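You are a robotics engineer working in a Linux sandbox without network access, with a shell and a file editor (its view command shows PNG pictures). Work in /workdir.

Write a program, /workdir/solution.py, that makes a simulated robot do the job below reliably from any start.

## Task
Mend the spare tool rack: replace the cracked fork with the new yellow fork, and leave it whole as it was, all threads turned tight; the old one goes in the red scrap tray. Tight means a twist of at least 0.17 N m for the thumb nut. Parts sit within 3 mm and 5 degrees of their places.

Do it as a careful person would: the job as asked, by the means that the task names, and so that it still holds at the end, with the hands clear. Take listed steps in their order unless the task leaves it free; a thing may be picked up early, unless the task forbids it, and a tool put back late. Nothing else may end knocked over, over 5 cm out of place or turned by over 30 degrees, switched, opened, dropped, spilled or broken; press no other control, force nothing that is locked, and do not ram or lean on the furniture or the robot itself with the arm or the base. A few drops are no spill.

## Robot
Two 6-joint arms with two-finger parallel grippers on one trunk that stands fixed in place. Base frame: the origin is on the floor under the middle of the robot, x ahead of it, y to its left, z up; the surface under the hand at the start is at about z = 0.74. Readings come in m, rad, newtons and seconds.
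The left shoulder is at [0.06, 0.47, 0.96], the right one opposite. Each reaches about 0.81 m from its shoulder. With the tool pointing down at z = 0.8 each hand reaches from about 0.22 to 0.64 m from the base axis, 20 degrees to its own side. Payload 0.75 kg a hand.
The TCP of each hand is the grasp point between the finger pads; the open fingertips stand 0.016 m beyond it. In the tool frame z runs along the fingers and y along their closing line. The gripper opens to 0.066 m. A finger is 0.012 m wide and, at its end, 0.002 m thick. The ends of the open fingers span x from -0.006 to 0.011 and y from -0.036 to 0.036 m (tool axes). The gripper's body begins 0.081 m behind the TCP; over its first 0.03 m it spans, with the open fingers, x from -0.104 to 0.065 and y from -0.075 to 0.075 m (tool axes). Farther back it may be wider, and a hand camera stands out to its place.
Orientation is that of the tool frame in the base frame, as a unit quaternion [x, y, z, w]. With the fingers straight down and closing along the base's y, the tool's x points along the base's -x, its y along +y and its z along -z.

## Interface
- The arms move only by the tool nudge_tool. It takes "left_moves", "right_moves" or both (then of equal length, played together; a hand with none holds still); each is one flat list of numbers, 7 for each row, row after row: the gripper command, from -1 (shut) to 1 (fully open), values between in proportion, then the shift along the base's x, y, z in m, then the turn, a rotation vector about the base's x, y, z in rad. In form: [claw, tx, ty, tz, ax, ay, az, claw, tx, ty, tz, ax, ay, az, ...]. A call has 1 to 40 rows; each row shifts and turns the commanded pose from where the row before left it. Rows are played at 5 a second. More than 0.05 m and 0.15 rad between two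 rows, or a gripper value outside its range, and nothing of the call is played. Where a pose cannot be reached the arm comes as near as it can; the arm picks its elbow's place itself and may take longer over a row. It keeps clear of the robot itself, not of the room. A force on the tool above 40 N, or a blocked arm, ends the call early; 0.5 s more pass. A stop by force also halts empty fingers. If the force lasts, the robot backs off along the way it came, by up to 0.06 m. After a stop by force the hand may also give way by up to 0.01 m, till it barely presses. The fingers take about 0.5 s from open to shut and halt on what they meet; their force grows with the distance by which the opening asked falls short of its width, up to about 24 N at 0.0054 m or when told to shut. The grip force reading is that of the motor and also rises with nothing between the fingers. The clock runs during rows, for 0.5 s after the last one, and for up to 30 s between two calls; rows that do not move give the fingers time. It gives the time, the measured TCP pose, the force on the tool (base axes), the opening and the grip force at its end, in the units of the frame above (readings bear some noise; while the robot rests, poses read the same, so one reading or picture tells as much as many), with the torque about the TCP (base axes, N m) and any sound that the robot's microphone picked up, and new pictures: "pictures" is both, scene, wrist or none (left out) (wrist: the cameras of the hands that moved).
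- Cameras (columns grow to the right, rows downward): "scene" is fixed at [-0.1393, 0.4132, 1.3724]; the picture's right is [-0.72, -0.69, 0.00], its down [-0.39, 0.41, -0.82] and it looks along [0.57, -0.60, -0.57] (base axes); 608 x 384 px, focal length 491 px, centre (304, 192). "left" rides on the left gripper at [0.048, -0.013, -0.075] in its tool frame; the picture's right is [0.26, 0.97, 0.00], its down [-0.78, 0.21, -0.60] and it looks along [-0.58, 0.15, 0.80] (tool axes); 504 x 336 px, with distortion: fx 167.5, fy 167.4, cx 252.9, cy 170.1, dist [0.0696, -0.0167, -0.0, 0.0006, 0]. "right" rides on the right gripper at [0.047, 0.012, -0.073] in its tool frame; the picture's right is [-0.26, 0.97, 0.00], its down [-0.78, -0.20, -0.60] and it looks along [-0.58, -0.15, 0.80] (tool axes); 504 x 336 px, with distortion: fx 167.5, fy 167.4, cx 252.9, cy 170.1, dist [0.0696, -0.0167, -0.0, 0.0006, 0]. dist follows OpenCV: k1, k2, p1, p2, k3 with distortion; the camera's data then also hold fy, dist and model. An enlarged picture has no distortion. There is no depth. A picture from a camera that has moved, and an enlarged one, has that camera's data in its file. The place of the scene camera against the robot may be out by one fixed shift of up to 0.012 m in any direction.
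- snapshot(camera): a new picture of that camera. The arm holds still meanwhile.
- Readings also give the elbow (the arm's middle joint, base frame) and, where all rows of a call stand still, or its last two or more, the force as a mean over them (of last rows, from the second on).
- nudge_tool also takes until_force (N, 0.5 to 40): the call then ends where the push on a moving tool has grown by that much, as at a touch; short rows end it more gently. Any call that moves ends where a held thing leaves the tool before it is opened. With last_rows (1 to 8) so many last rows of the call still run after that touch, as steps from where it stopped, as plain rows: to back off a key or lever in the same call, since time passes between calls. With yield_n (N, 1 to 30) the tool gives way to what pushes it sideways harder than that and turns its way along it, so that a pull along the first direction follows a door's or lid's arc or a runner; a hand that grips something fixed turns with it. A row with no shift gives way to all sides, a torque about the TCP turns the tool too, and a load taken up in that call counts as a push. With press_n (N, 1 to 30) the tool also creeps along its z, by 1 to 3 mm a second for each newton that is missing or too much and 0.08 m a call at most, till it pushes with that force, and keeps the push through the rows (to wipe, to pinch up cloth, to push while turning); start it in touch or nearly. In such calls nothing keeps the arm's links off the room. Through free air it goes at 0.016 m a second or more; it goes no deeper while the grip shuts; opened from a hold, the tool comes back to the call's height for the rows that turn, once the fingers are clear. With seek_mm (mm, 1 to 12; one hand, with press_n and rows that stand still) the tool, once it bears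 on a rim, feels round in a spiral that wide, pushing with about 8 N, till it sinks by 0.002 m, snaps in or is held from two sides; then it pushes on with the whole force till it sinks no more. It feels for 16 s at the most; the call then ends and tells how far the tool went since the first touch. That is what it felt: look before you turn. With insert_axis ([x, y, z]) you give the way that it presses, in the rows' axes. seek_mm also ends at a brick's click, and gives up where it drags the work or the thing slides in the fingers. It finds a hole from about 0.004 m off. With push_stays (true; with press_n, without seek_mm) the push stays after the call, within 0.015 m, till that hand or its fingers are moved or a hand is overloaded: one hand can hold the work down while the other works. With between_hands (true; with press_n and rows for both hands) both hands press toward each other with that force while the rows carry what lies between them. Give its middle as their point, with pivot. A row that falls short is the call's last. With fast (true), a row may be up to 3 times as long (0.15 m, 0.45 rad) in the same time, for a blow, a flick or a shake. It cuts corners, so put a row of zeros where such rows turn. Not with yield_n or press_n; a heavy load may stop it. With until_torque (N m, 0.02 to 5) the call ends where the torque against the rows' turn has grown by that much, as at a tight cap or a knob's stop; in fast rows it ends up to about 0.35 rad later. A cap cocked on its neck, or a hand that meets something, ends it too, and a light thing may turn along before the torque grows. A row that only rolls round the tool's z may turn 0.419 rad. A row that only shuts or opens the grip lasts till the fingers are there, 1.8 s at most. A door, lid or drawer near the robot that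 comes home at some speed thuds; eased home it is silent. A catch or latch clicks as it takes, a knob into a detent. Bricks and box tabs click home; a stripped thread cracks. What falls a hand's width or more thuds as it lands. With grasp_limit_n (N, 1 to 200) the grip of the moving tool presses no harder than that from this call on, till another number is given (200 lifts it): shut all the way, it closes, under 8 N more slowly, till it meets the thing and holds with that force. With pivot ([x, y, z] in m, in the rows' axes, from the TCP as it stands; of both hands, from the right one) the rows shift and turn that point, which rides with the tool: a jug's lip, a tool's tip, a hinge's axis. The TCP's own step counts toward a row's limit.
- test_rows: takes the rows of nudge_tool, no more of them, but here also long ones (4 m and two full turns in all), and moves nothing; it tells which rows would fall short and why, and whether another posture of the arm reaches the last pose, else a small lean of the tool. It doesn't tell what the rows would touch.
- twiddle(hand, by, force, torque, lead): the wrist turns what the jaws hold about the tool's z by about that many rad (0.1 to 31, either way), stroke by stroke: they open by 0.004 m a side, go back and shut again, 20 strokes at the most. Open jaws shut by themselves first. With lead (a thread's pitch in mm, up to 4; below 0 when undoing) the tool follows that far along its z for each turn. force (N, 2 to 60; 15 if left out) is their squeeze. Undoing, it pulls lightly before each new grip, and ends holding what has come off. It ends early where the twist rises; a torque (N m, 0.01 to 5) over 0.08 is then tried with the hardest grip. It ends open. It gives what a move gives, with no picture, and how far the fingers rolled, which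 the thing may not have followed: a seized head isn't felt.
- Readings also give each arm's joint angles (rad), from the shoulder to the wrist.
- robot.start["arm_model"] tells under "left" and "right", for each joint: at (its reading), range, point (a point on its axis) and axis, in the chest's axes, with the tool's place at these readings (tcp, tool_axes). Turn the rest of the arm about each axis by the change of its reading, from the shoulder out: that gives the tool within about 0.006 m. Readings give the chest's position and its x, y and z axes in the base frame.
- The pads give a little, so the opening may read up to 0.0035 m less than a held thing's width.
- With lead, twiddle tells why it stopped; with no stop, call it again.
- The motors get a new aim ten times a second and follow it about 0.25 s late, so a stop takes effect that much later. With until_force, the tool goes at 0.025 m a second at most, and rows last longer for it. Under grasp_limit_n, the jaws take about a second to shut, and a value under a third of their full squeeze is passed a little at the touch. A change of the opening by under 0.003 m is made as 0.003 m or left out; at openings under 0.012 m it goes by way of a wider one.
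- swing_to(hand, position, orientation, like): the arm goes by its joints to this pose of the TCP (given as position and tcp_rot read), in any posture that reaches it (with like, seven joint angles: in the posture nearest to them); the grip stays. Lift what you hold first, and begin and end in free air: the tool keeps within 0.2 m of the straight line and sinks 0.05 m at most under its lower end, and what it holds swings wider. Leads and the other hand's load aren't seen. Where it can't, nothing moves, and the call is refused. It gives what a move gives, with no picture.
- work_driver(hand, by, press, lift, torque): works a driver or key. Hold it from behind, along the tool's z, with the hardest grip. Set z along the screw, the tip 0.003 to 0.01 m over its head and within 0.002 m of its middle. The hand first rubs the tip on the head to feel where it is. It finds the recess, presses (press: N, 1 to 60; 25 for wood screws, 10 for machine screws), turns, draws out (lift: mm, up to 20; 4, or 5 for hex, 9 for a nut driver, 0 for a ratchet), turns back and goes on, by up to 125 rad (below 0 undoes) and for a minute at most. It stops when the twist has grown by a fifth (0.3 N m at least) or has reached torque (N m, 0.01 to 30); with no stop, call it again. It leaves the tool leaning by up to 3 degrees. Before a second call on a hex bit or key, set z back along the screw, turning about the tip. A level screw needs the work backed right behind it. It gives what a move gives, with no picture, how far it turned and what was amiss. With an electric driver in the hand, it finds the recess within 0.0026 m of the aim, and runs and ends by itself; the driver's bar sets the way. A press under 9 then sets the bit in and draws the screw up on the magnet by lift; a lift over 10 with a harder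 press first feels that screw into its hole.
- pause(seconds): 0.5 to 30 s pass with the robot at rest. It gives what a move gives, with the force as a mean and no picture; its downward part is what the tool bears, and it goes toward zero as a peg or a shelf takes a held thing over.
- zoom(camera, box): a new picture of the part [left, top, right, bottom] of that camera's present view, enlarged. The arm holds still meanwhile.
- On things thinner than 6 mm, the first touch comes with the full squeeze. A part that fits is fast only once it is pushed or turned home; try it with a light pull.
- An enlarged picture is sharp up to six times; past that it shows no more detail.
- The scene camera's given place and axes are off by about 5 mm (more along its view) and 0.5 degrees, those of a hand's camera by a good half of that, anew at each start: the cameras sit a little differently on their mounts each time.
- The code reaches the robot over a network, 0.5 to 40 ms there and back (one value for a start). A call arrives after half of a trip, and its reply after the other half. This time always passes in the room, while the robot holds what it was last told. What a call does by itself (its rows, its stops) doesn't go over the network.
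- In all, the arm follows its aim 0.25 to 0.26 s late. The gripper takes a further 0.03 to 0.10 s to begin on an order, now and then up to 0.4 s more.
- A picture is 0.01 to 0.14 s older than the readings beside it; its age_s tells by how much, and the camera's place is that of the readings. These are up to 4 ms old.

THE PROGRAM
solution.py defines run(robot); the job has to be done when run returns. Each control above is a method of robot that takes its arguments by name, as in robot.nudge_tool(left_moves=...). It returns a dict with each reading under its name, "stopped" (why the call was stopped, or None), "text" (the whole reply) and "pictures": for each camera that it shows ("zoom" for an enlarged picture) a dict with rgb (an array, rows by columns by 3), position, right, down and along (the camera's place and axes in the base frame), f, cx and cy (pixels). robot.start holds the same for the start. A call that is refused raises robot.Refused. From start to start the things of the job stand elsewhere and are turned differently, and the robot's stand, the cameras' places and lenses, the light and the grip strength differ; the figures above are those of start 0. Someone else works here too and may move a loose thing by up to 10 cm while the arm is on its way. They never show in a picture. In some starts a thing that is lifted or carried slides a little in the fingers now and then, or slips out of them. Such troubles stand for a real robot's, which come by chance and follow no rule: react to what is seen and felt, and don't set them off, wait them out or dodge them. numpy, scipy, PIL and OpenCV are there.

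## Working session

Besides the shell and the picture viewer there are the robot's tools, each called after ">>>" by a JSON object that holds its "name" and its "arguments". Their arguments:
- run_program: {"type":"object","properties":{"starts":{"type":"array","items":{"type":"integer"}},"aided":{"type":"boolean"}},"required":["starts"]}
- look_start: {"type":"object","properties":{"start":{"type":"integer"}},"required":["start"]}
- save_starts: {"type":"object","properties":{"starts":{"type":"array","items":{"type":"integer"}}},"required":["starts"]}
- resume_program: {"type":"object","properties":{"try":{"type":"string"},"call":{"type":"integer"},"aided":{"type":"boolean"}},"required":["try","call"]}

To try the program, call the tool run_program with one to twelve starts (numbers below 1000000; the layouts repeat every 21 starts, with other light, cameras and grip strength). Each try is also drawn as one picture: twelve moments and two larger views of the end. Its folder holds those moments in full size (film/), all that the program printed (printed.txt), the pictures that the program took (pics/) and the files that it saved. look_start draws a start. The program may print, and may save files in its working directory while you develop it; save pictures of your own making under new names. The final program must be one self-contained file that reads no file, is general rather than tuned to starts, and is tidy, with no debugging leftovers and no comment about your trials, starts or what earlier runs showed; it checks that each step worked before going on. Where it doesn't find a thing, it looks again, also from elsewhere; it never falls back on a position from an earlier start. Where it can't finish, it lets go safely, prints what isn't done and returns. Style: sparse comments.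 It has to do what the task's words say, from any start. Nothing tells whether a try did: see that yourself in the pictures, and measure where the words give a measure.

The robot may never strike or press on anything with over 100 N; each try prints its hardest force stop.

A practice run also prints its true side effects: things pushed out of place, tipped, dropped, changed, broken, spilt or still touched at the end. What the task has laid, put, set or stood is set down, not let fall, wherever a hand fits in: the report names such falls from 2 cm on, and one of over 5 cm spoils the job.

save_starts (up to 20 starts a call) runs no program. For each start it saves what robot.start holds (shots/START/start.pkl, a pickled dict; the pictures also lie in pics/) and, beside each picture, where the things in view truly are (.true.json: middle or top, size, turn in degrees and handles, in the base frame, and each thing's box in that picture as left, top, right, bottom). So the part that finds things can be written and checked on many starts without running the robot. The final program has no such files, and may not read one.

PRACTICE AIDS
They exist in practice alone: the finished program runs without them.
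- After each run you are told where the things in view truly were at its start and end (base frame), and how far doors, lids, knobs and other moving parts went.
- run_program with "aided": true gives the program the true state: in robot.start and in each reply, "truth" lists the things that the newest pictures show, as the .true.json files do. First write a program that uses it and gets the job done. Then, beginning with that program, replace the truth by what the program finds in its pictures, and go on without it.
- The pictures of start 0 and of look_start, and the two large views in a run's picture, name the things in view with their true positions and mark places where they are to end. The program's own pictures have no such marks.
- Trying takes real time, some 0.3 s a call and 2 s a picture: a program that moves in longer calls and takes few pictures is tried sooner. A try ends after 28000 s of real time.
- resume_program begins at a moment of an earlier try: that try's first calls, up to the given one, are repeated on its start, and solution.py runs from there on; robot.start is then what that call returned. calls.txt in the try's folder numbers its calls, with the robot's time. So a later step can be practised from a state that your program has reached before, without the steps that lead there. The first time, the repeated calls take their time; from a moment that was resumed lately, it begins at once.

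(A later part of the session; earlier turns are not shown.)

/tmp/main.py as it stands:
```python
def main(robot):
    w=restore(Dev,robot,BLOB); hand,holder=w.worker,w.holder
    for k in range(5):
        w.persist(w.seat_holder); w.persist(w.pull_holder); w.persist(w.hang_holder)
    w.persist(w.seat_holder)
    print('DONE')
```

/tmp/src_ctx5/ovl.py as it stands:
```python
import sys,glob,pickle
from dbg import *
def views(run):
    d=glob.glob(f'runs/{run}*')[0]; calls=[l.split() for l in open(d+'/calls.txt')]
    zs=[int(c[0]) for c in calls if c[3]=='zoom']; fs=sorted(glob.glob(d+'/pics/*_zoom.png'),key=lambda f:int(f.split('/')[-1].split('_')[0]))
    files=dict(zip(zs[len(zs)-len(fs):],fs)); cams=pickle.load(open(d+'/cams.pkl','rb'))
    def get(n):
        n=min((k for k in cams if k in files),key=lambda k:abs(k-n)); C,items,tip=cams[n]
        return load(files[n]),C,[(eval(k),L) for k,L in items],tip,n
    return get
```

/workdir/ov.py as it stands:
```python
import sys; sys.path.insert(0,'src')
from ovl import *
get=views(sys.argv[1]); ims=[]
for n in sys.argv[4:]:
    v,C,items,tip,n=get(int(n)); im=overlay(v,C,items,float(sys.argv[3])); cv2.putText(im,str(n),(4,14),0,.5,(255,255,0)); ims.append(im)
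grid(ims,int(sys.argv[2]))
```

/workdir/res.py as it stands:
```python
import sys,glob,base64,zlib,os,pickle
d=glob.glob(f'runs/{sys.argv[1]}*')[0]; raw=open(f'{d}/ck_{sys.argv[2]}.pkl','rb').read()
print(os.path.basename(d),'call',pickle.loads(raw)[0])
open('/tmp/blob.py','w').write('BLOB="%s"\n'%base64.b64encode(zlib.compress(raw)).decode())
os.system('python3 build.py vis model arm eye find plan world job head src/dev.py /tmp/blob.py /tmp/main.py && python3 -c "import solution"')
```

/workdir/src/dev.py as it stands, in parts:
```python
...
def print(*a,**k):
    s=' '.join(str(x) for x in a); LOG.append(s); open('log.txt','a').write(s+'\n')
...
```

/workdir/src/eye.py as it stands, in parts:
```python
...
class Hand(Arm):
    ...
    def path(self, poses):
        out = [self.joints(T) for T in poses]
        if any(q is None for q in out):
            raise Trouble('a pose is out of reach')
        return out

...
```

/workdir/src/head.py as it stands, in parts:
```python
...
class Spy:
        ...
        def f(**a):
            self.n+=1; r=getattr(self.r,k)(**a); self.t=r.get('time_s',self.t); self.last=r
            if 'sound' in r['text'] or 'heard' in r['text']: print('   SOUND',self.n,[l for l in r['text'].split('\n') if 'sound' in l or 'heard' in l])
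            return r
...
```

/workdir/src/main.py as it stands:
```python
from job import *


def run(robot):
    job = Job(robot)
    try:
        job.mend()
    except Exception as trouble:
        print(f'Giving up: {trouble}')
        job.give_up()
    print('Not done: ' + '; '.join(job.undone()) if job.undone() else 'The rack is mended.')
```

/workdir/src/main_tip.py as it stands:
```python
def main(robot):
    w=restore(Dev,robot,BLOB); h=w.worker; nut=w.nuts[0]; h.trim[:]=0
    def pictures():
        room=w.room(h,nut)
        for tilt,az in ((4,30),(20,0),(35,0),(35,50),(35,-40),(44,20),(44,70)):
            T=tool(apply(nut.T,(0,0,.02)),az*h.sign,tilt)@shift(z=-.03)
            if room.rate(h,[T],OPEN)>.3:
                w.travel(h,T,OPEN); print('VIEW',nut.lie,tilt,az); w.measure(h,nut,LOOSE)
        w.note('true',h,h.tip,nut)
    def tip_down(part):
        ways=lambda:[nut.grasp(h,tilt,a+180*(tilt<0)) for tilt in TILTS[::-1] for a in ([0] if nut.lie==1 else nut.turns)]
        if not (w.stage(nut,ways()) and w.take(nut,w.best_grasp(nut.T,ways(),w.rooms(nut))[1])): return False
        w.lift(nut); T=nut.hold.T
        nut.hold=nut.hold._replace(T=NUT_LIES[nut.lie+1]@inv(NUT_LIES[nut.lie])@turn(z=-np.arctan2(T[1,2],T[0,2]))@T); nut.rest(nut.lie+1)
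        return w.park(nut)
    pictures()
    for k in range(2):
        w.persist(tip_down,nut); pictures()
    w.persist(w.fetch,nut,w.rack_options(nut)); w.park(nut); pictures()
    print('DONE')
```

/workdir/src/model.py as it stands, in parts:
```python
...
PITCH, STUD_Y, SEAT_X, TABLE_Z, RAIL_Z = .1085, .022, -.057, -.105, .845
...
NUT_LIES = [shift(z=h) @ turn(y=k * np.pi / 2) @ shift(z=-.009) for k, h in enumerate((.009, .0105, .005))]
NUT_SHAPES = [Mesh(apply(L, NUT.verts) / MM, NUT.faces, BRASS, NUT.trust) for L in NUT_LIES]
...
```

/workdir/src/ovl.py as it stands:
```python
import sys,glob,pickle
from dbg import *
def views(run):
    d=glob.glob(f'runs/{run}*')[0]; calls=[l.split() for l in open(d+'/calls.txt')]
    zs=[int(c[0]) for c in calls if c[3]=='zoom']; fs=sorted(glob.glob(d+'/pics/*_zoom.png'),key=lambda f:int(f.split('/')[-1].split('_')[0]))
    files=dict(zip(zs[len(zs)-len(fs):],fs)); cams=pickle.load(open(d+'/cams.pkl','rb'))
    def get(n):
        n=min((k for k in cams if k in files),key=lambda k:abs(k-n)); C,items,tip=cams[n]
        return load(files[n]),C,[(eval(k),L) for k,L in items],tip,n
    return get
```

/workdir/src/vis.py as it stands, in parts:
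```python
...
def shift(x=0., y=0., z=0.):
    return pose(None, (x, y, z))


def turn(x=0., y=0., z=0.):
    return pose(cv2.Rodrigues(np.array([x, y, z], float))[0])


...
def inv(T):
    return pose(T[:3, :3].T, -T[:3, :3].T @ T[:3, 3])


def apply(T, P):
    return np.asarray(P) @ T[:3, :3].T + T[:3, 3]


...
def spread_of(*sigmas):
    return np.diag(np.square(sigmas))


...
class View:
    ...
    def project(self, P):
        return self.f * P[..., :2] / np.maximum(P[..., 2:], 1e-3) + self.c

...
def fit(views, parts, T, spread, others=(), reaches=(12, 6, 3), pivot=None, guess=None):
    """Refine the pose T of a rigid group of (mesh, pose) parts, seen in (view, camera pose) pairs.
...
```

View /workdir/pics/a.png

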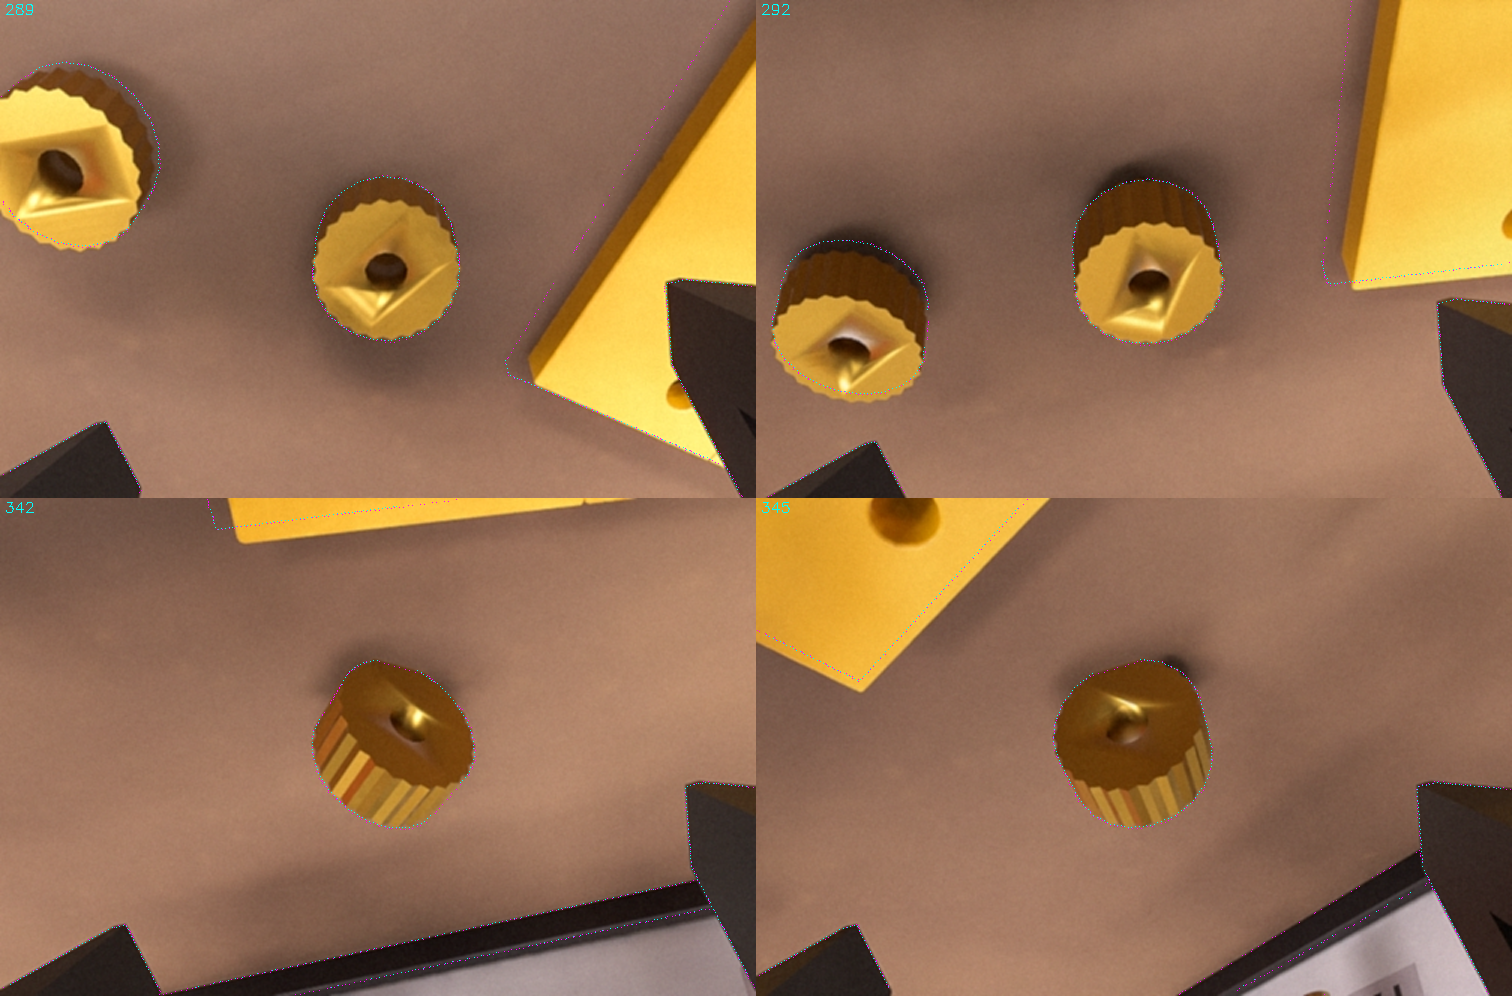

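```bash
cd /workdir && cp src/main_tip.py /tmp/main.py && python3 res.py 034_start111 284_dismount_clamp
```

```text
034_start111 call 284
```

>>> {"name": "resume_program", "arguments": {"try": "034_start111", "call": 284, "aided": true}}

```text
start 111: the program ran to its end; ended at 1483 s after 406 calls; force stops 0; side effects: spare holder is still touched; picture: runs/042_start111/film.png
truly, at the start (base frame, m): yellow fork middle [0.447, 0.011, 0.849], turned 90.0 degrees; clamp strip middle [0.465, 0.011, 0.858], turned -90.0 degrees; spare tool holder middle [0.408, 0.011, 0.849], turned -90.0 degrees; yellow fork middle [0.317, 0.129, 0.744], turned -26.0 degrees; clamp strip middle [0.465, -0.097, 0.858], turned -90.0 degrees; spare tool holder middle [0.408, -0.097, 0.849], turned -90.0 degrees; yellow fork middle [0.447, -0.206, 0.849], turned 90.0 degrees; clamp strip middle [0.465, -0.206, 0.858], turned -90.0 degrees; spare tool holder middle [0.408, -0.206, 0.849], turned -90.0 degrees; thumb nut middle [0.465, 0.034, 0.869], turned -90.0 degrees; thumb nut middle [0.465, -0.01, 0.869], turned -90.0 degrees; thumb nut middle [0.465, -0.075, 0.869], turned -90.0 degrees; thumb nut middle [0.465, -0.119, 0.869], turned -90.0 degrees; thumb nut middle [0.465, -0.183, 0.869], turned -90.0 degrees; thumb nut middle [0.465, -0.227, 0.869], turned -90.0 degrees; cracked fork middle [0.447, -0.097, 0.849], turned 90.0 degrees
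truly, at the end (base frame, m): yellow fork middle [0.447, 0.011, 0.849], turned 90.0 degrees; clamp strip middle [0.465, 0.011, 0.858], turned -90.0 degrees; spare tool holder middle [0.408, 0.011, 0.849], turned -90.0 degrees; yellow fork middle [0.279, -0.133, 0.744], turned -11.0 degrees; clamp strip middle [0.465, -0.097, 0.858], turned -90.0 degrees; spare tool holder middle [0.301, 0.183, 0.875], turned -94.0 degrees; yellow fork middle [0.447, -0.205, 0.849], turned 90.0 degrees; clamp strip middle [0.465, -0.205, 0.858], turned -90.0 degrees; spare tool holder middle [0.408, -0.205, 0.849], turned -90.0 degrees; thumb nut middle [0.465, 0.034, 0.869], turned -90.0 degrees; thumb nut middle [0.465, -0.01, 0.869], turned -90.0 degrees; thumb nut middle [0.282, -0.02, 0.747], turned -132.0 degrees; thumb nut middle [0.285, -0.258, 0.747], turned 76.0 degrees; thumb nut middle [0.465, -0.183, 0.869], turned -90.0 degrees; thumb nut middle [0.465, -0.227, 0.869], turned -90.0 degrees; cracked fork middle [0.447, -0.097, 0.849], turned 90.0 degrees
DONE | cpu 73
```

```bash
cd /workdir && grep -v "look \|down " runs/042*/log.txt | awk '{$1=$1};1' | cut -c1-170 | grep -v "^measure" ; grep -A1 VIEW runs/042*/log.txt | grep -v "^--" | paste - - | awk '{print $2,$3,$4,$6,$9}' | tr '\n' ';'
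```

```text
VIEW 0 4 30
VIEW 0 20 0
292 796 true [0. 0. 0.] [0. 0. 0.] w66.0 | [-179.9 -113. -98. ] [ 0. -0. -180.] | ['[-178. -114. -98.] yaw -160 tilt 0']
=== tip_down_thumb call 293 t 796
321 834 lift [ 0.6 -0.6 12.4] [-0.2 -0.1 0.2] w19.5
322 834 held [ 1.5 -0.5 12.5] [-0.5 -0. 0.2] w19.5 | [-176. -114.4 -86.6] [ 0. -0.8 -179.8] | ['[-175. -115. -85.] yaw -170 tilt 2']
334 869 set True [0.3 0.3 0.2] [ 0. -0.2 -0.2] w19.5
338 872 lies [ 1.5 -0.7 30. ] [-0.3 -0.4 -0.1] w33.7 | [-128.6 -76.5 -98.5] [ 0. -0. 139.8] | ['[-126. -77. -95.] yaw -40 tilt 90']
VIEW 1 35 0
VIEW 1 35 -40
VIEW 1 44 70
350 899 true [0. 0. 0.] [0. 0. 0.] w65.0 | [-128.6 -76.5 -98.5] [ 0. -0. 139.8] | ['[-126. -77. -95.] yaw -40 tilt 90']
=== tip_down_thumb call 351 t 899
373 939 lift [ 0.8 0.4 11.6] [ 0. -0. 0.1] w19.5
374 939 held [ 1.4 0.5 11.3] [-0.1 -0.1 0.1] w19.5 | [-126.5 -75.6 -86.6] [ 0.3 -0.2 140. ] | ['[-125. -76. -83.] yaw -39 tilt 90']
384 955 set True [ 0.8 0.8 -1.1] [-0. -0.3 0. ] w19.5
388 959 lies [ 1.9 -0.1 29.4] [-0.2 -0.3 0.2] w34.7 | [-145.5 -176.7 -98.1] [ 0. -0. 120.1] | ['[-142. -179. -95.] yaw -60 tilt 90']
418 1009 lift [-0.6 -0.5 11.9] [-0.1 0.3 0.2] w19.5
419 1009 held [-0.7 -0.8 11.8] [0. 0.4 0.1] w19.5 | [-147.8 -175.2 -87.1] [ 0.3 0.2 120. ] | ['[-143. -179. -83.] yaw -60 tilt 90']
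430 1034 set True [ 3.4 2. -1.5] [ 0.5 -0.9 0.1] w19.5
434 1038 lies [ 0.6 2.2 31. ] [ 0.3 -0.4 0.1] w34.3 | [-119.2 -158.1 -99.8] [-0. -0. 0.4] | ['[-120. -159. -95.] yaw -180 tilt 90']
454 1062 lift [ 0.1 -1. 11.6] [-0. -0.1 -0.2] w19.5
455 1062 held [ 0.5 -0.9 11.1] [-0. -0.1 -0.2] w19.5 | [-118.1 -158.5 -87.5] [0. 0. 0.3] | ['[-120. -159. -83.] yaw -180 tilt 90']
466 1093 set True [3. 3.3 1.7] [ 0.7 -0.2 -1. ] w19.5
470 1096 lies [ 0.4 0.2 29.7] [-0.1 -0.1 0. ] w34.3 | [-122.2 -178.6 -98. ] [ 0. 0. -81.3] | ['[-121. -179. -98.] yaw 155 tilt 180']
VIEW 2 20 0
VIEW 2 35 0
VIEW 2 35 50
VIEW 2 35 -40
VIEW 2 44 20
VIEW 2 44 70
496 1161 true [0. 0. 0.] [0. 0. 0.] w66.0 | [-122.2 -178.6 -98. ] [ 0. 0. -81.3] | ['[-121. -179. -98.] yaw 155 tilt 180']
=== fetch_thumb call 497 t 1161
514 1190 lift [ 1.1 1.8 11.6] [-0. 0. -0.] w20.5
515 1190 held [ 1.4 1.6 11.5] [-0.2 0.1 0. ] w20.5 | [-120.5 -176.3 -86.3] [ -0.2 0.1 -81.3] | ['[-119. -176. -86.] yaw 156 tilt 180']
526 1221 set True [ 2.7 2.5 -1.8] [ 0.7 -0.8 0.1] w19.5
530 1224 lies [ 1.4 -0.6 30.2] [-0.4 -0.2 0. ] w34.7 | [-160.9 -117.1 -97.6] [ 0. 0. 80.] | ['[-160. -120. -95.] yaw 80 tilt 90']
552 1257 lift [ 0.7 0.4 11.9] [ 0.1 -0.2 -0. ] w19.5
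553 1257 held [ 0.7 0.2 11.8] [ 0.2 -0.2 -0.1] w19.5 | [-159.3 -114.8 -86.1] [-0.1 0.1 80. ] | ['[-158. -119. -83.] yaw 80 tilt 90']
565 1290 set True [ 3. 1.5 -1.2] [ 0.3 -1. -0.1] w19.5
569 1294 lies [ 0.9 0.5 29.7] [ 0. -0.2 -0. ] w34.3 | [-140.6 -178.9 -99.4] [-0. -0. 0.1] | ['[-141. -180. -95.] yaw 0 tilt 90']
592 1325 lift [ 0.2 0.6 11.1] [ 0.1 -0.1 -0. ] w19.1
593 1325 held [ 0. 0.7 11.1] [ 0. -0.2 0. ] w19.1 | [-140.7 -178.1 -88.3] [ 0. -0.2 0.1] | ['[-141. -179. -84.] yaw 0 tilt 90']
603 1343 set True [ 0.9 -0.2 -1.8] [ 0. -0.4 0.5] w19.1
607 1347 lies [-0.2 0.6 29.3] [-0. -0.1 0.1] w34.3 | [-203.5 -200.4 -97.8] [ -0. -0. -39.5] | ['[-203. -201. -95.] yaw -40 tilt 90']
630 1374 lift [-0.3 -0.5 11. ] [ 0.2 -0. 0.4] w19.5
631 1374 held [ 0.1 0.2 11.4] [ 0. -0.1 0.3] w19.5 | [-202.9 -199.7 -86.6] [ 0. -0. -39.2] | ['[-203. -200. -84.] yaw -39 tilt 90']
641 1404 set True [1.8 0.7 0.9] [ 0.2 -0.6 0.1] w19.5
645 1407 lies [ 0.7 0.8 30.8] [0.2 0. 0.1] w34.3 | [-125.1 -177.9 -98.4] [ -0. 0. -39.9] | ['[-123. -178. -98.] yaw -62 tilt 0']
665 1432 lift [ 1.3 0.5 12.1] [ 0.2 -0.3 -0.5] w19.5
666 1432 held [ 1.1 1.1 11.8] [ 0.2 -0.4 -0.5] w19.5 | [-123.9 -175.5 -86.7] [ 0.3 -0.2 -40.4] | ['[-122. -177. -86.] yaw -63 tilt 0']
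677 1467 set True [-0.5 -1.5 0.3] [-0.5 0.1 -0. ] w19.5
681 1470 lies [ 1.4 -0.5 31.5] [-0. -0.1 -0.3] w34.3 | [-185.2 77.3 -98. ] [ -0. 0. 160.] | ['[-183. 77. -98.] yaw 138 tilt 0']
VIEW 0 4 30
VIEW 0 20 0
689 1482 true [0. 0. 0.] [0. 0. 0.] w66.0 | [-185.2 77.3 -98. ] [ -0. 0. 160.] | ['[-183. 77. -98.] yaw 138 tilt 0']
DONE
0 4 30 289 1.00;0 20 0 292 1.00;1 35 0 343 1.00;1 35 -40 346 1.00;1 44 70 350 0.96;2 20 0 475 1.00;2 35 0 478 1.00;2 35 50 482 1.00;2 35 -40 487 1.00;2 44 20 491 0.98;2 44 70 496 0.88;0 4 30 686 1.00;0 20 0 689 1.00;
```

```bash
cd /workdir && python3 ov.py 042 3 1.0 475 478 482 487 491 496 350 686 689
```

```text
(no output)
```

View /workdir/pics/a.png

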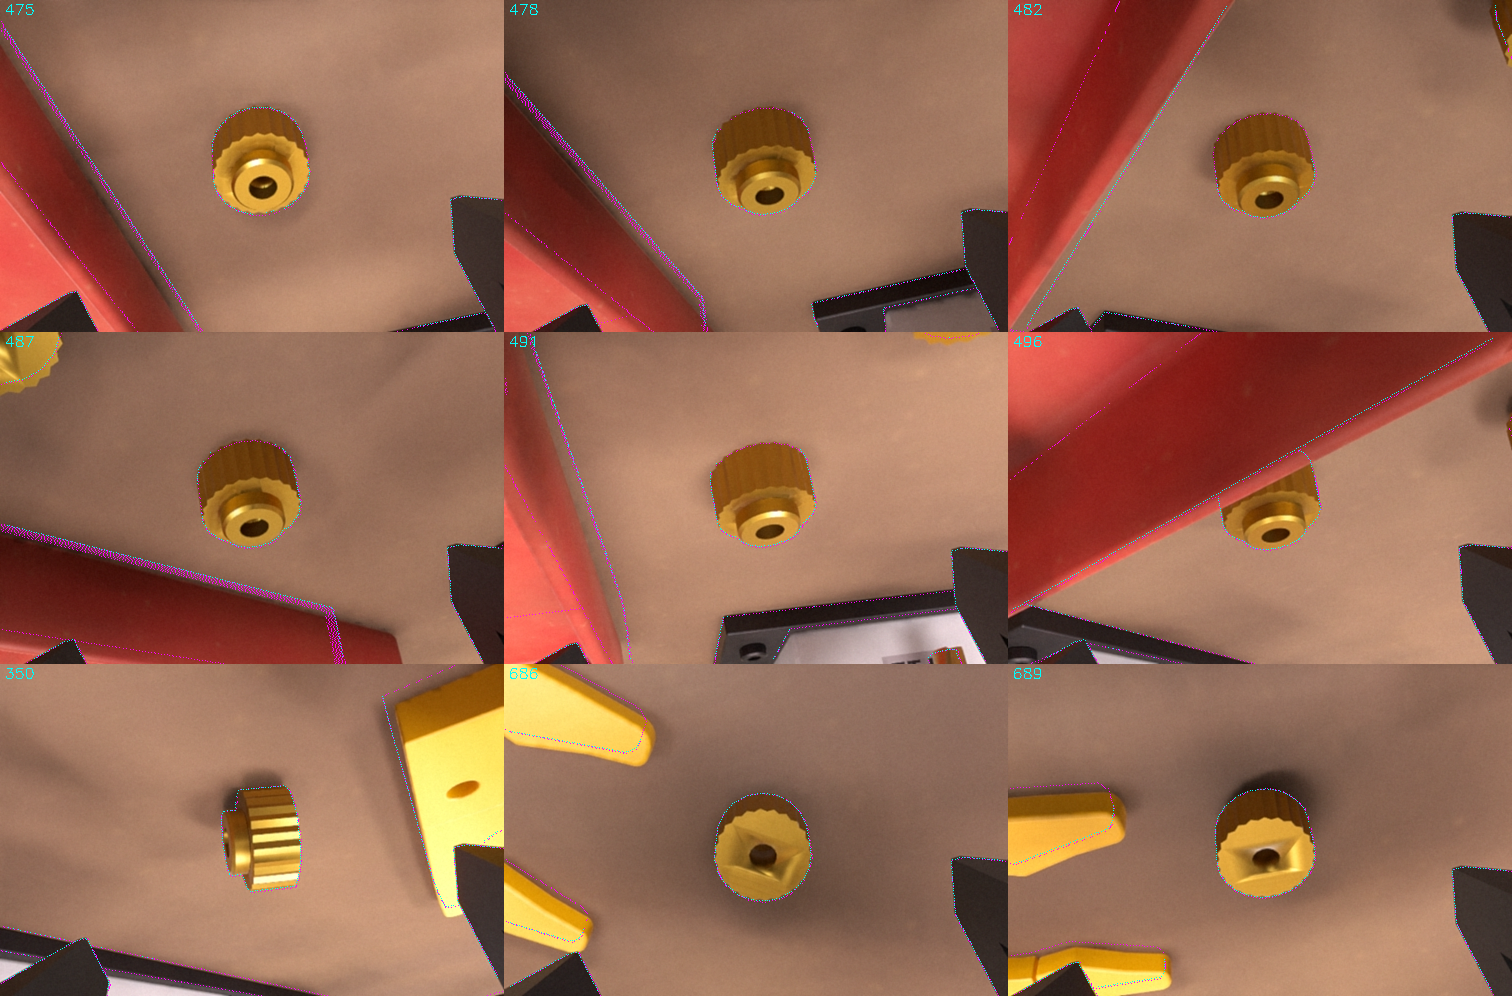

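```bash
cd /workdir && cat > /tmp/t11.py <<'EOF'
import sys; sys.path.insert(0,'src')
from ovl import *
import time
np.set_printoptions(precision=2,suppress=True,linewidth=170)
get=views('042')
LOOSE=spread_of(.005,.005,.003,.015,.015,.06)
def level(T,z): return shift(*T[:2,3],z)@turn(z=np.arctan2(T[1,0],T[0,0]))
for n,lie in ((289,0),(292,0),(686,0),(689,0),(343,1),(346,1),(350,1),(475,2),(478,2),(482,2),(487,2),(491,2),(496,2)):
    v,C,items,tip,n=get(n)
    k=[i for i,(m,L) in enumerate(items) if any(m is s for s in NUT_SHAPES)][-1]
    T=items[k][1]; others=items[:k]+items[k+1:]
    t=time.time(); out=[]
    for l,yaws in ((0,[0]),(2,[0]),(1,range(0,360,30))):
        for a in yaws:
            G,share,_=fit([(v,C)],[(NUT_SHAPES[l],np.eye(4))],level(T,TABLE_Z)@turn(z=np.radians(a)),spread_of(.005,.005,.003,.01,.01,.2),others,(20,12,6,3,3),shift(z=.009))
            out.append(share)
    print(n,lie,np.array(out[:2]),np.array(out[2:]),'%.1f'%(time.time()-t))
EOF
OMP_NUM_THREADS=1 python3 /tmp/t11.py
```

```text
289 0 [1. 1.] [0.68 0.65 0.53 0.42 0.29 0.41 0.58 0.56 0.46 0.37 0.39 0.48] 1.1
292 0 [1.   0.99] [0.64 0.59 0.41 0.48 0.49 0.73 0.74 0.55 0.51 0.64 0.53 0.58] 1.4
686 0 [1.   0.99] [0.62 0.68 0.64 0.47 0.52 0.41 0.43 0.56 0.56 0.44 0.36 0.42] 1.1
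689 0 [1.   0.97] [0.68 0.7  0.51 0.44 0.46 0.57 0.77 0.68 0.52 0.54 0.38 0.62] 1.1
343 1 [0.38 0.61] [1.   0.45 0.82 0.63 0.4  0.52 0.78 0.37 0.82 0.68 0.39 0.51] 1.2
346 1 [0.65 0.6 ] [1.   0.62 0.49 0.48 0.66 0.57 0.98 0.64 0.49 0.61 0.65 0.49] 0.9
350 1 [0.4  0.17] [0.95 0.44 0.31 0.36 0.38 0.32 0.55 0.49 0.31 0.32 0.39 0.97] 0.9
475 2 [0.59 1.  ] [0.56 0.64 0.73 0.76 0.56 0.49 0.64 0.68 0.62 0.56 0.63 0.68] 1.1
478 2 [0.82 0.96] [0.39 0.57 0.45 0.38 0.58 0.36 0.46 0.56 0.58 0.5  0.65 0.43] 0.9
482 2 [0.46 1.  ] [0.56 0.44 0.42 0.57 0.46 0.31 0.45 0.49 0.47 0.42 0.58 0.44] 1.0
487 2 [0.56 0.79] [0.36 0.5  0.39 0.49 0.38 0.53 0.33 0.59 0.51 0.56 0.49 0.47] 1.1
491 2 [0.69 1.  ] [0.62 0.44 0.47 0.53 0.42 0.46 0.52 0.46 0.53 0.65 0.51 0.57] 1.2
496 2 [0.57 0.92] [0.55 0.31 0.22 0.45 0.52 0.15 0.13 0.35 0.21 0.57 0.56 0.17] 1.3
```

```bash
cd /workdir && cat > /tmp/t11.py <<'EOF'
import sys; sys.path.insert(0,'src')
from ovl import *
import time
np.set_printoptions(precision=2,suppress=True,linewidth=190)
get=views('042')
def level(T,z): return shift(*T[:2,3],z)@turn(z=np.arctan2(T[1,0],T[0,0]))
def bore(view,T):
    facing=T[:3,2]@-T[:3,3]/np.linalg.norm(T[:3,3])
    a=np.linspace(0,2*np.pi,16,endpoint=False)
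    rings=np.array([np.c_[r*np.cos(a),r*np.sin(a),np.full(16,.014*(facing>0))] for r in (.001,.002,.004,.005)])
    light=map_coordinates(view.bright,view.project(apply(T,rings)).T[::-1],order=1,mode='nearest').mean(0)
    return light[2:].mean()-light[:2].mean()
rng=np.random.default_rng(0)
for n,lie in ((289,0),(292,0),(686,0),(689,0),(343,1),(346,1),(350,1),(475,2),(478,2),(482,2),(487,2),(491,2),(496,2)):
    v,C,items,tip,n=get(n)
    k=[i for i,(m,L) in enumerate(items) if any(m is s for s in NUT_SHAPES)][-1]
    T=shift(*rng.normal(0,.002,2))@items[k][1]; others=items[:k]+items[k+1:]
    t=time.time(); out=[]
    for l,yaws in ((0,[0]),(2,[0]),(1,range(0,360,30))):
        for a in yaws:
            G=level(T,TABLE_Z)@turn(z=np.radians(a))
            G,share,_=max((fit([(v,C)],[(NUT_SHAPES[l],np.eye(4))],G,spread_of(.005,.005,.003,.01,.01,.2),others,r,shift(z=.009)) for r in ((30,16,8,4,3),(12,8,4,3))),key=lambda f:f[1])
            out.append((share,bore(v,inv(C)@G@NUT_LIES[l])))
    out=np.array(out).T
    for o in out: print(n,lie,o[:2],o[2:])
EOF
OMP_NUM_THREADS=1 python3 /tmp/t11.py
```

```text
289 0 [1. 1.] [0.67 0.65 0.51 0.41 0.37 0.46 0.58 0.52 0.46 0.36 0.37 0.51]
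289 0 [1.   0.52] [ 0.07 -0.    0.   -0.03 -0.04 -0.02  0.1   0.08  0.07 -0.19  0.03  0.07]
292 0 [1.   0.99] [0.75 0.58 0.49 0.54 0.57 0.72 0.74 0.57 0.48 0.58 0.56 0.69]
292 0 [ 1.04 -0.14] [-0.14 -0.2  -0.11  0.17  0.19  0.18  0.16  0.23  0.18  0.15 -0.14 -0.22]
686 0 [1.   0.99] [0.62 0.7  0.65 0.49 0.53 0.42 0.56 0.61 0.59 0.49 0.34 0.47]
686 0 [0.91 0.55] [-0.02 -0.05 -0.01  0.08  0.04 -0.1   0.1   0.13  0.13 -0.21 -0.04  0.  ]
689 0 [1.   0.95] [0.72 0.76 0.51 0.43 0.44 0.57 0.78 0.71 0.5  0.59 0.4  0.6 ]
689 0 [ 1.13 -0.16] [-0.27 -0.23 -0.27 -0.05  0.04  0.23  0.2   0.14  0.21  0.13 -0.05 -0.27]
343 1 [0.4  0.59] [1.   0.97 0.83 0.58 0.33 0.59 0.78 0.45 0.78 0.68 0.42 0.78]
343 1 [ 0.01 -0.14] [-0.02  0.03  0.13  0.09  0.02 -0.01 -0.08 -0.12  0.1  -0.07  0.24 -0.44]
346 1 [0.67 0.6 ] [1.   0.62 0.48 0.39 0.69 0.59 0.98 0.65 0.55 0.61 0.69 0.53]
346 1 [0.16 0.02] [ 0.23  0.38  0.11  0.16 -0.   -0.05 -0.46 -0.07  0.    0.08  0.11  0.04]
350 1 [0.41 0.29] [0.6  0.42 0.34 0.38 0.34 0.32 0.6  0.56 0.36 0.37 0.34 0.35]
350 1 [-0.26  0.18] [-0.08 -0.02 -0.03 -0.14 -0.16 -0.22 -0.11 -0.01 -0.08  0.05 -0.18  0.15]
475 2 [1. 1.] [0.58 0.61 0.76 0.72 0.55 0.48 0.55 0.67 0.63 0.54 0.6  0.54]
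475 2 [0.17 1.08] [ 0.01  0.13  0.1   0.11  0.14  0.04  0.27 -0.05 -0.09 -0.08 -0.12  0.13]
478 2 [0.81 1.  ] [0.46 0.44 0.43 0.45 0.59 0.48 0.44 0.67 0.55 0.47 0.65 0.49]
478 2 [-0.46  1.01] [ 0.14  0.08  0.06  0.09  0.1   0.17  0.   -0.07  0.05  0.06 -0.06 -0.07]
482 2 [0.83 1.  ] [0.66 0.45 0.49 0.54 0.46 0.37 0.46 0.51 0.52 0.6  0.62 0.48]
482 2 [-0.4   0.83] [-0.03 -0.08  0.05  0.09  0.06  0.07  0.09  0.1  -0.03 -0.09  0.06  0.06]
487 2 [0.78 1.  ] [0.53 0.42 0.43 0.42 0.49 0.56 0.52 0.51 0.43 0.53 0.47 0.53]
487 2 [-0.4   1.17] [ 0.13  0.09  0.09  0.1   0.12  0.05  0.06  0.1   0.09 -0.01 -0.1   0.13]
491 2 [0.59 1.  ] [0.61 0.52 0.48 0.52 0.35 0.47 0.51 0.56 0.53 0.62 0.51 0.59]
491 2 [-0.37  0.92] [-0.07  0.11  0.02  0.11  0.04  0.09  0.11  0.02  0.06  0.05  0.04  0.05]
496 2 [0.79 0.94] [0.55 0.62 0.29 0.51 0.27 0.65 0.51 0.31 0.45 0.62 0.41 0.73]
496 2 [-0.25  1.  ] [-0.22 -0.19  0.19 -0.05 -0.14  0.06  0.07 -0.18  0.12  0.12 -0.03 -0.23]
```

```bash
cd /workdir && python3 - <<'EOF'
import glob,re,collections
import numpy as np
d=collections.defaultdict(list)
for f in sorted(glob.glob('runs/03[346]*/log.txt')):
    L=open(f).read().split('\n')
    for i,l in enumerate(L):
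        m=re.match(r'\s+measure (\d+) (thumb nut|clamp strip|new fork|cracked fork) ([\d.]+)',l)
        if m:
            nxt=next((x for x in L[i+1:] if not x.startswith('   ')),'').split()
            d[m.group(2),nxt[2] if len(nxt)>2 and nxt[0]!='===' else '='].append((float(m.group(3)),f.split('/')[1],m.group(1)))
for k,v in sorted(d.items()):
    if len(v)>8: v.sort(); print(k,len(v),np.percentile([x[0] for x in v],[1,5,25,50]).round(2),[x for x in v[:3]])
EOF
```

```text
('clamp strip', 'down') 58 [0.76 0.88 1.   1.  ] [(0.75, '033_start100', '514'), (0.77, '036_start115', '736'), (0.84, '036_start115', '732')]
('clamp strip', 'held') 37 [0.71 0.83 0.95 0.97] [(0.67, '033_start100', '525'), (0.77, '036_start108', '520'), (0.85, '034_start106', '449')]
('clamp strip', 'lies') 37 [0.91 0.92 0.98 1.  ] [(0.91, '036_start115', '724'), (0.92, '033_start100', '399'), (0.92, '033_start104', '541')]
('clamp strip', 'over') 49 [0.74 0.8  0.83 0.88] [(0.72, '036_start115', '437'), (0.77, '036_start115', '421'), (0.8, '036_start115', '452')]
('clamp strip', 'set') 20 [0.89 0.91 0.98 1.  ] [(0.89, '033_start100', '388'), (0.91, '036_start114', '608'), (0.92, '036_start102', '439')]
('cracked fork', 'down') 28 [0.75 0.75 0.78 0.93] [(0.75, '033_start103', '1042'), (0.75, '033_start110', '1063'), (0.76, '033_start103', '1032')]
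('cracked fork', 'held') 27 [0.56 0.64 0.87 0.93] [(0.54, '033_start103', '1058'), (0.62, '033_start110', '1076'), (0.68, '033_start110', '1112')]
('cracked fork', 'lies') 26 [0.78 0.83 0.94 0.96] [(0.76, '033_start110', '1094'), (0.83, '033_start107', '1063'), (0.83, '036_start115', '1319')]
('cracked fork', 'set') 29 [0.68 0.68 0.84 0.89] [(0.68, '033_start103', '1065'), (0.68, '033_start110', '1118'), (0.69, '033_start106', '1350')]
('new fork', 'down') 151 [0.72 0.78 0.9  0.92] [(0.68, '034_start111', '63'), (0.72, '034_start111', '66'), (0.73, '033_start104', '57')]
('new fork', 'held') 30 [0.61 0.66 0.82 0.92] [(0.6, '036_start114', '72'), (0.65, '033_start105', '62'), (0.67, '034_start105', '74')]
('new fork', 'lies') 30 [0.75 0.76 0.86 0.93] [(0.74, '036_start114', '88'), (0.76, '033_start104', '90'), (0.76, '033_start105', '80')]
('new fork', 'over') 50 [0.74 0.76 0.89 0.94] [(0.74, '033_start106', '656'), (0.74, '033_start106', '668'), (0.75, '033_start106', '600')]
('new fork', 'set') 13 [0.63 0.65 0.7  0.82] [(0.63, '036_start114', '76'), (0.66, '034_start105', '78'), (0.69, '034_start111', '84')]
('thumb nut', 'down') 108 [0.42 0.88 0.99 1.  ] [(0.39, '033_start104', '726'), (0.42, '033_start104', '722'), (0.43, '033_start104', '733')]
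('thumb nut', 'held') 74 [0.31 0.53 0.88 0.96] [(0.17, '034_start109', '314'), (0.36, '033_start109', '283'), (0.38, '034_start105', '373')]
('thumb nut', 'lies') 38 [0.92 0.98 1.   1.  ] [(0.89, '034_start108', '362'), (0.96, '033_start100', '222'), (0.98, '033_start104', '334')]
('thumb nut', 'over') 58 [0.8  0.92 0.96 0.98] [(0.79, '033_start110', '772'), (0.81, '033_start104', '782'), (0.92, '034_start106', '796')]
('thumb nut', 'plan') 21 [0.71 0.73 0.91 0.95] [(0.7, '033_start107', '161'), (0.73, '033_start107', '160'), (0.82, '033_start107', '162')]
('thumb nut', 'ready') 90 [0.51 0.64 0.86 0.94] [(0.48, '033_start101', '952'), (0.51, '033_start101', '655'), (0.61, '033_start101', '1268')]
('thumb nut', 'set') 40 [0.4  0.77 0.92 0.97] [(0.32, '033_start109', '287'), (0.52, '034_start105', '377'), (0.78, '034_start109', '318')]
```

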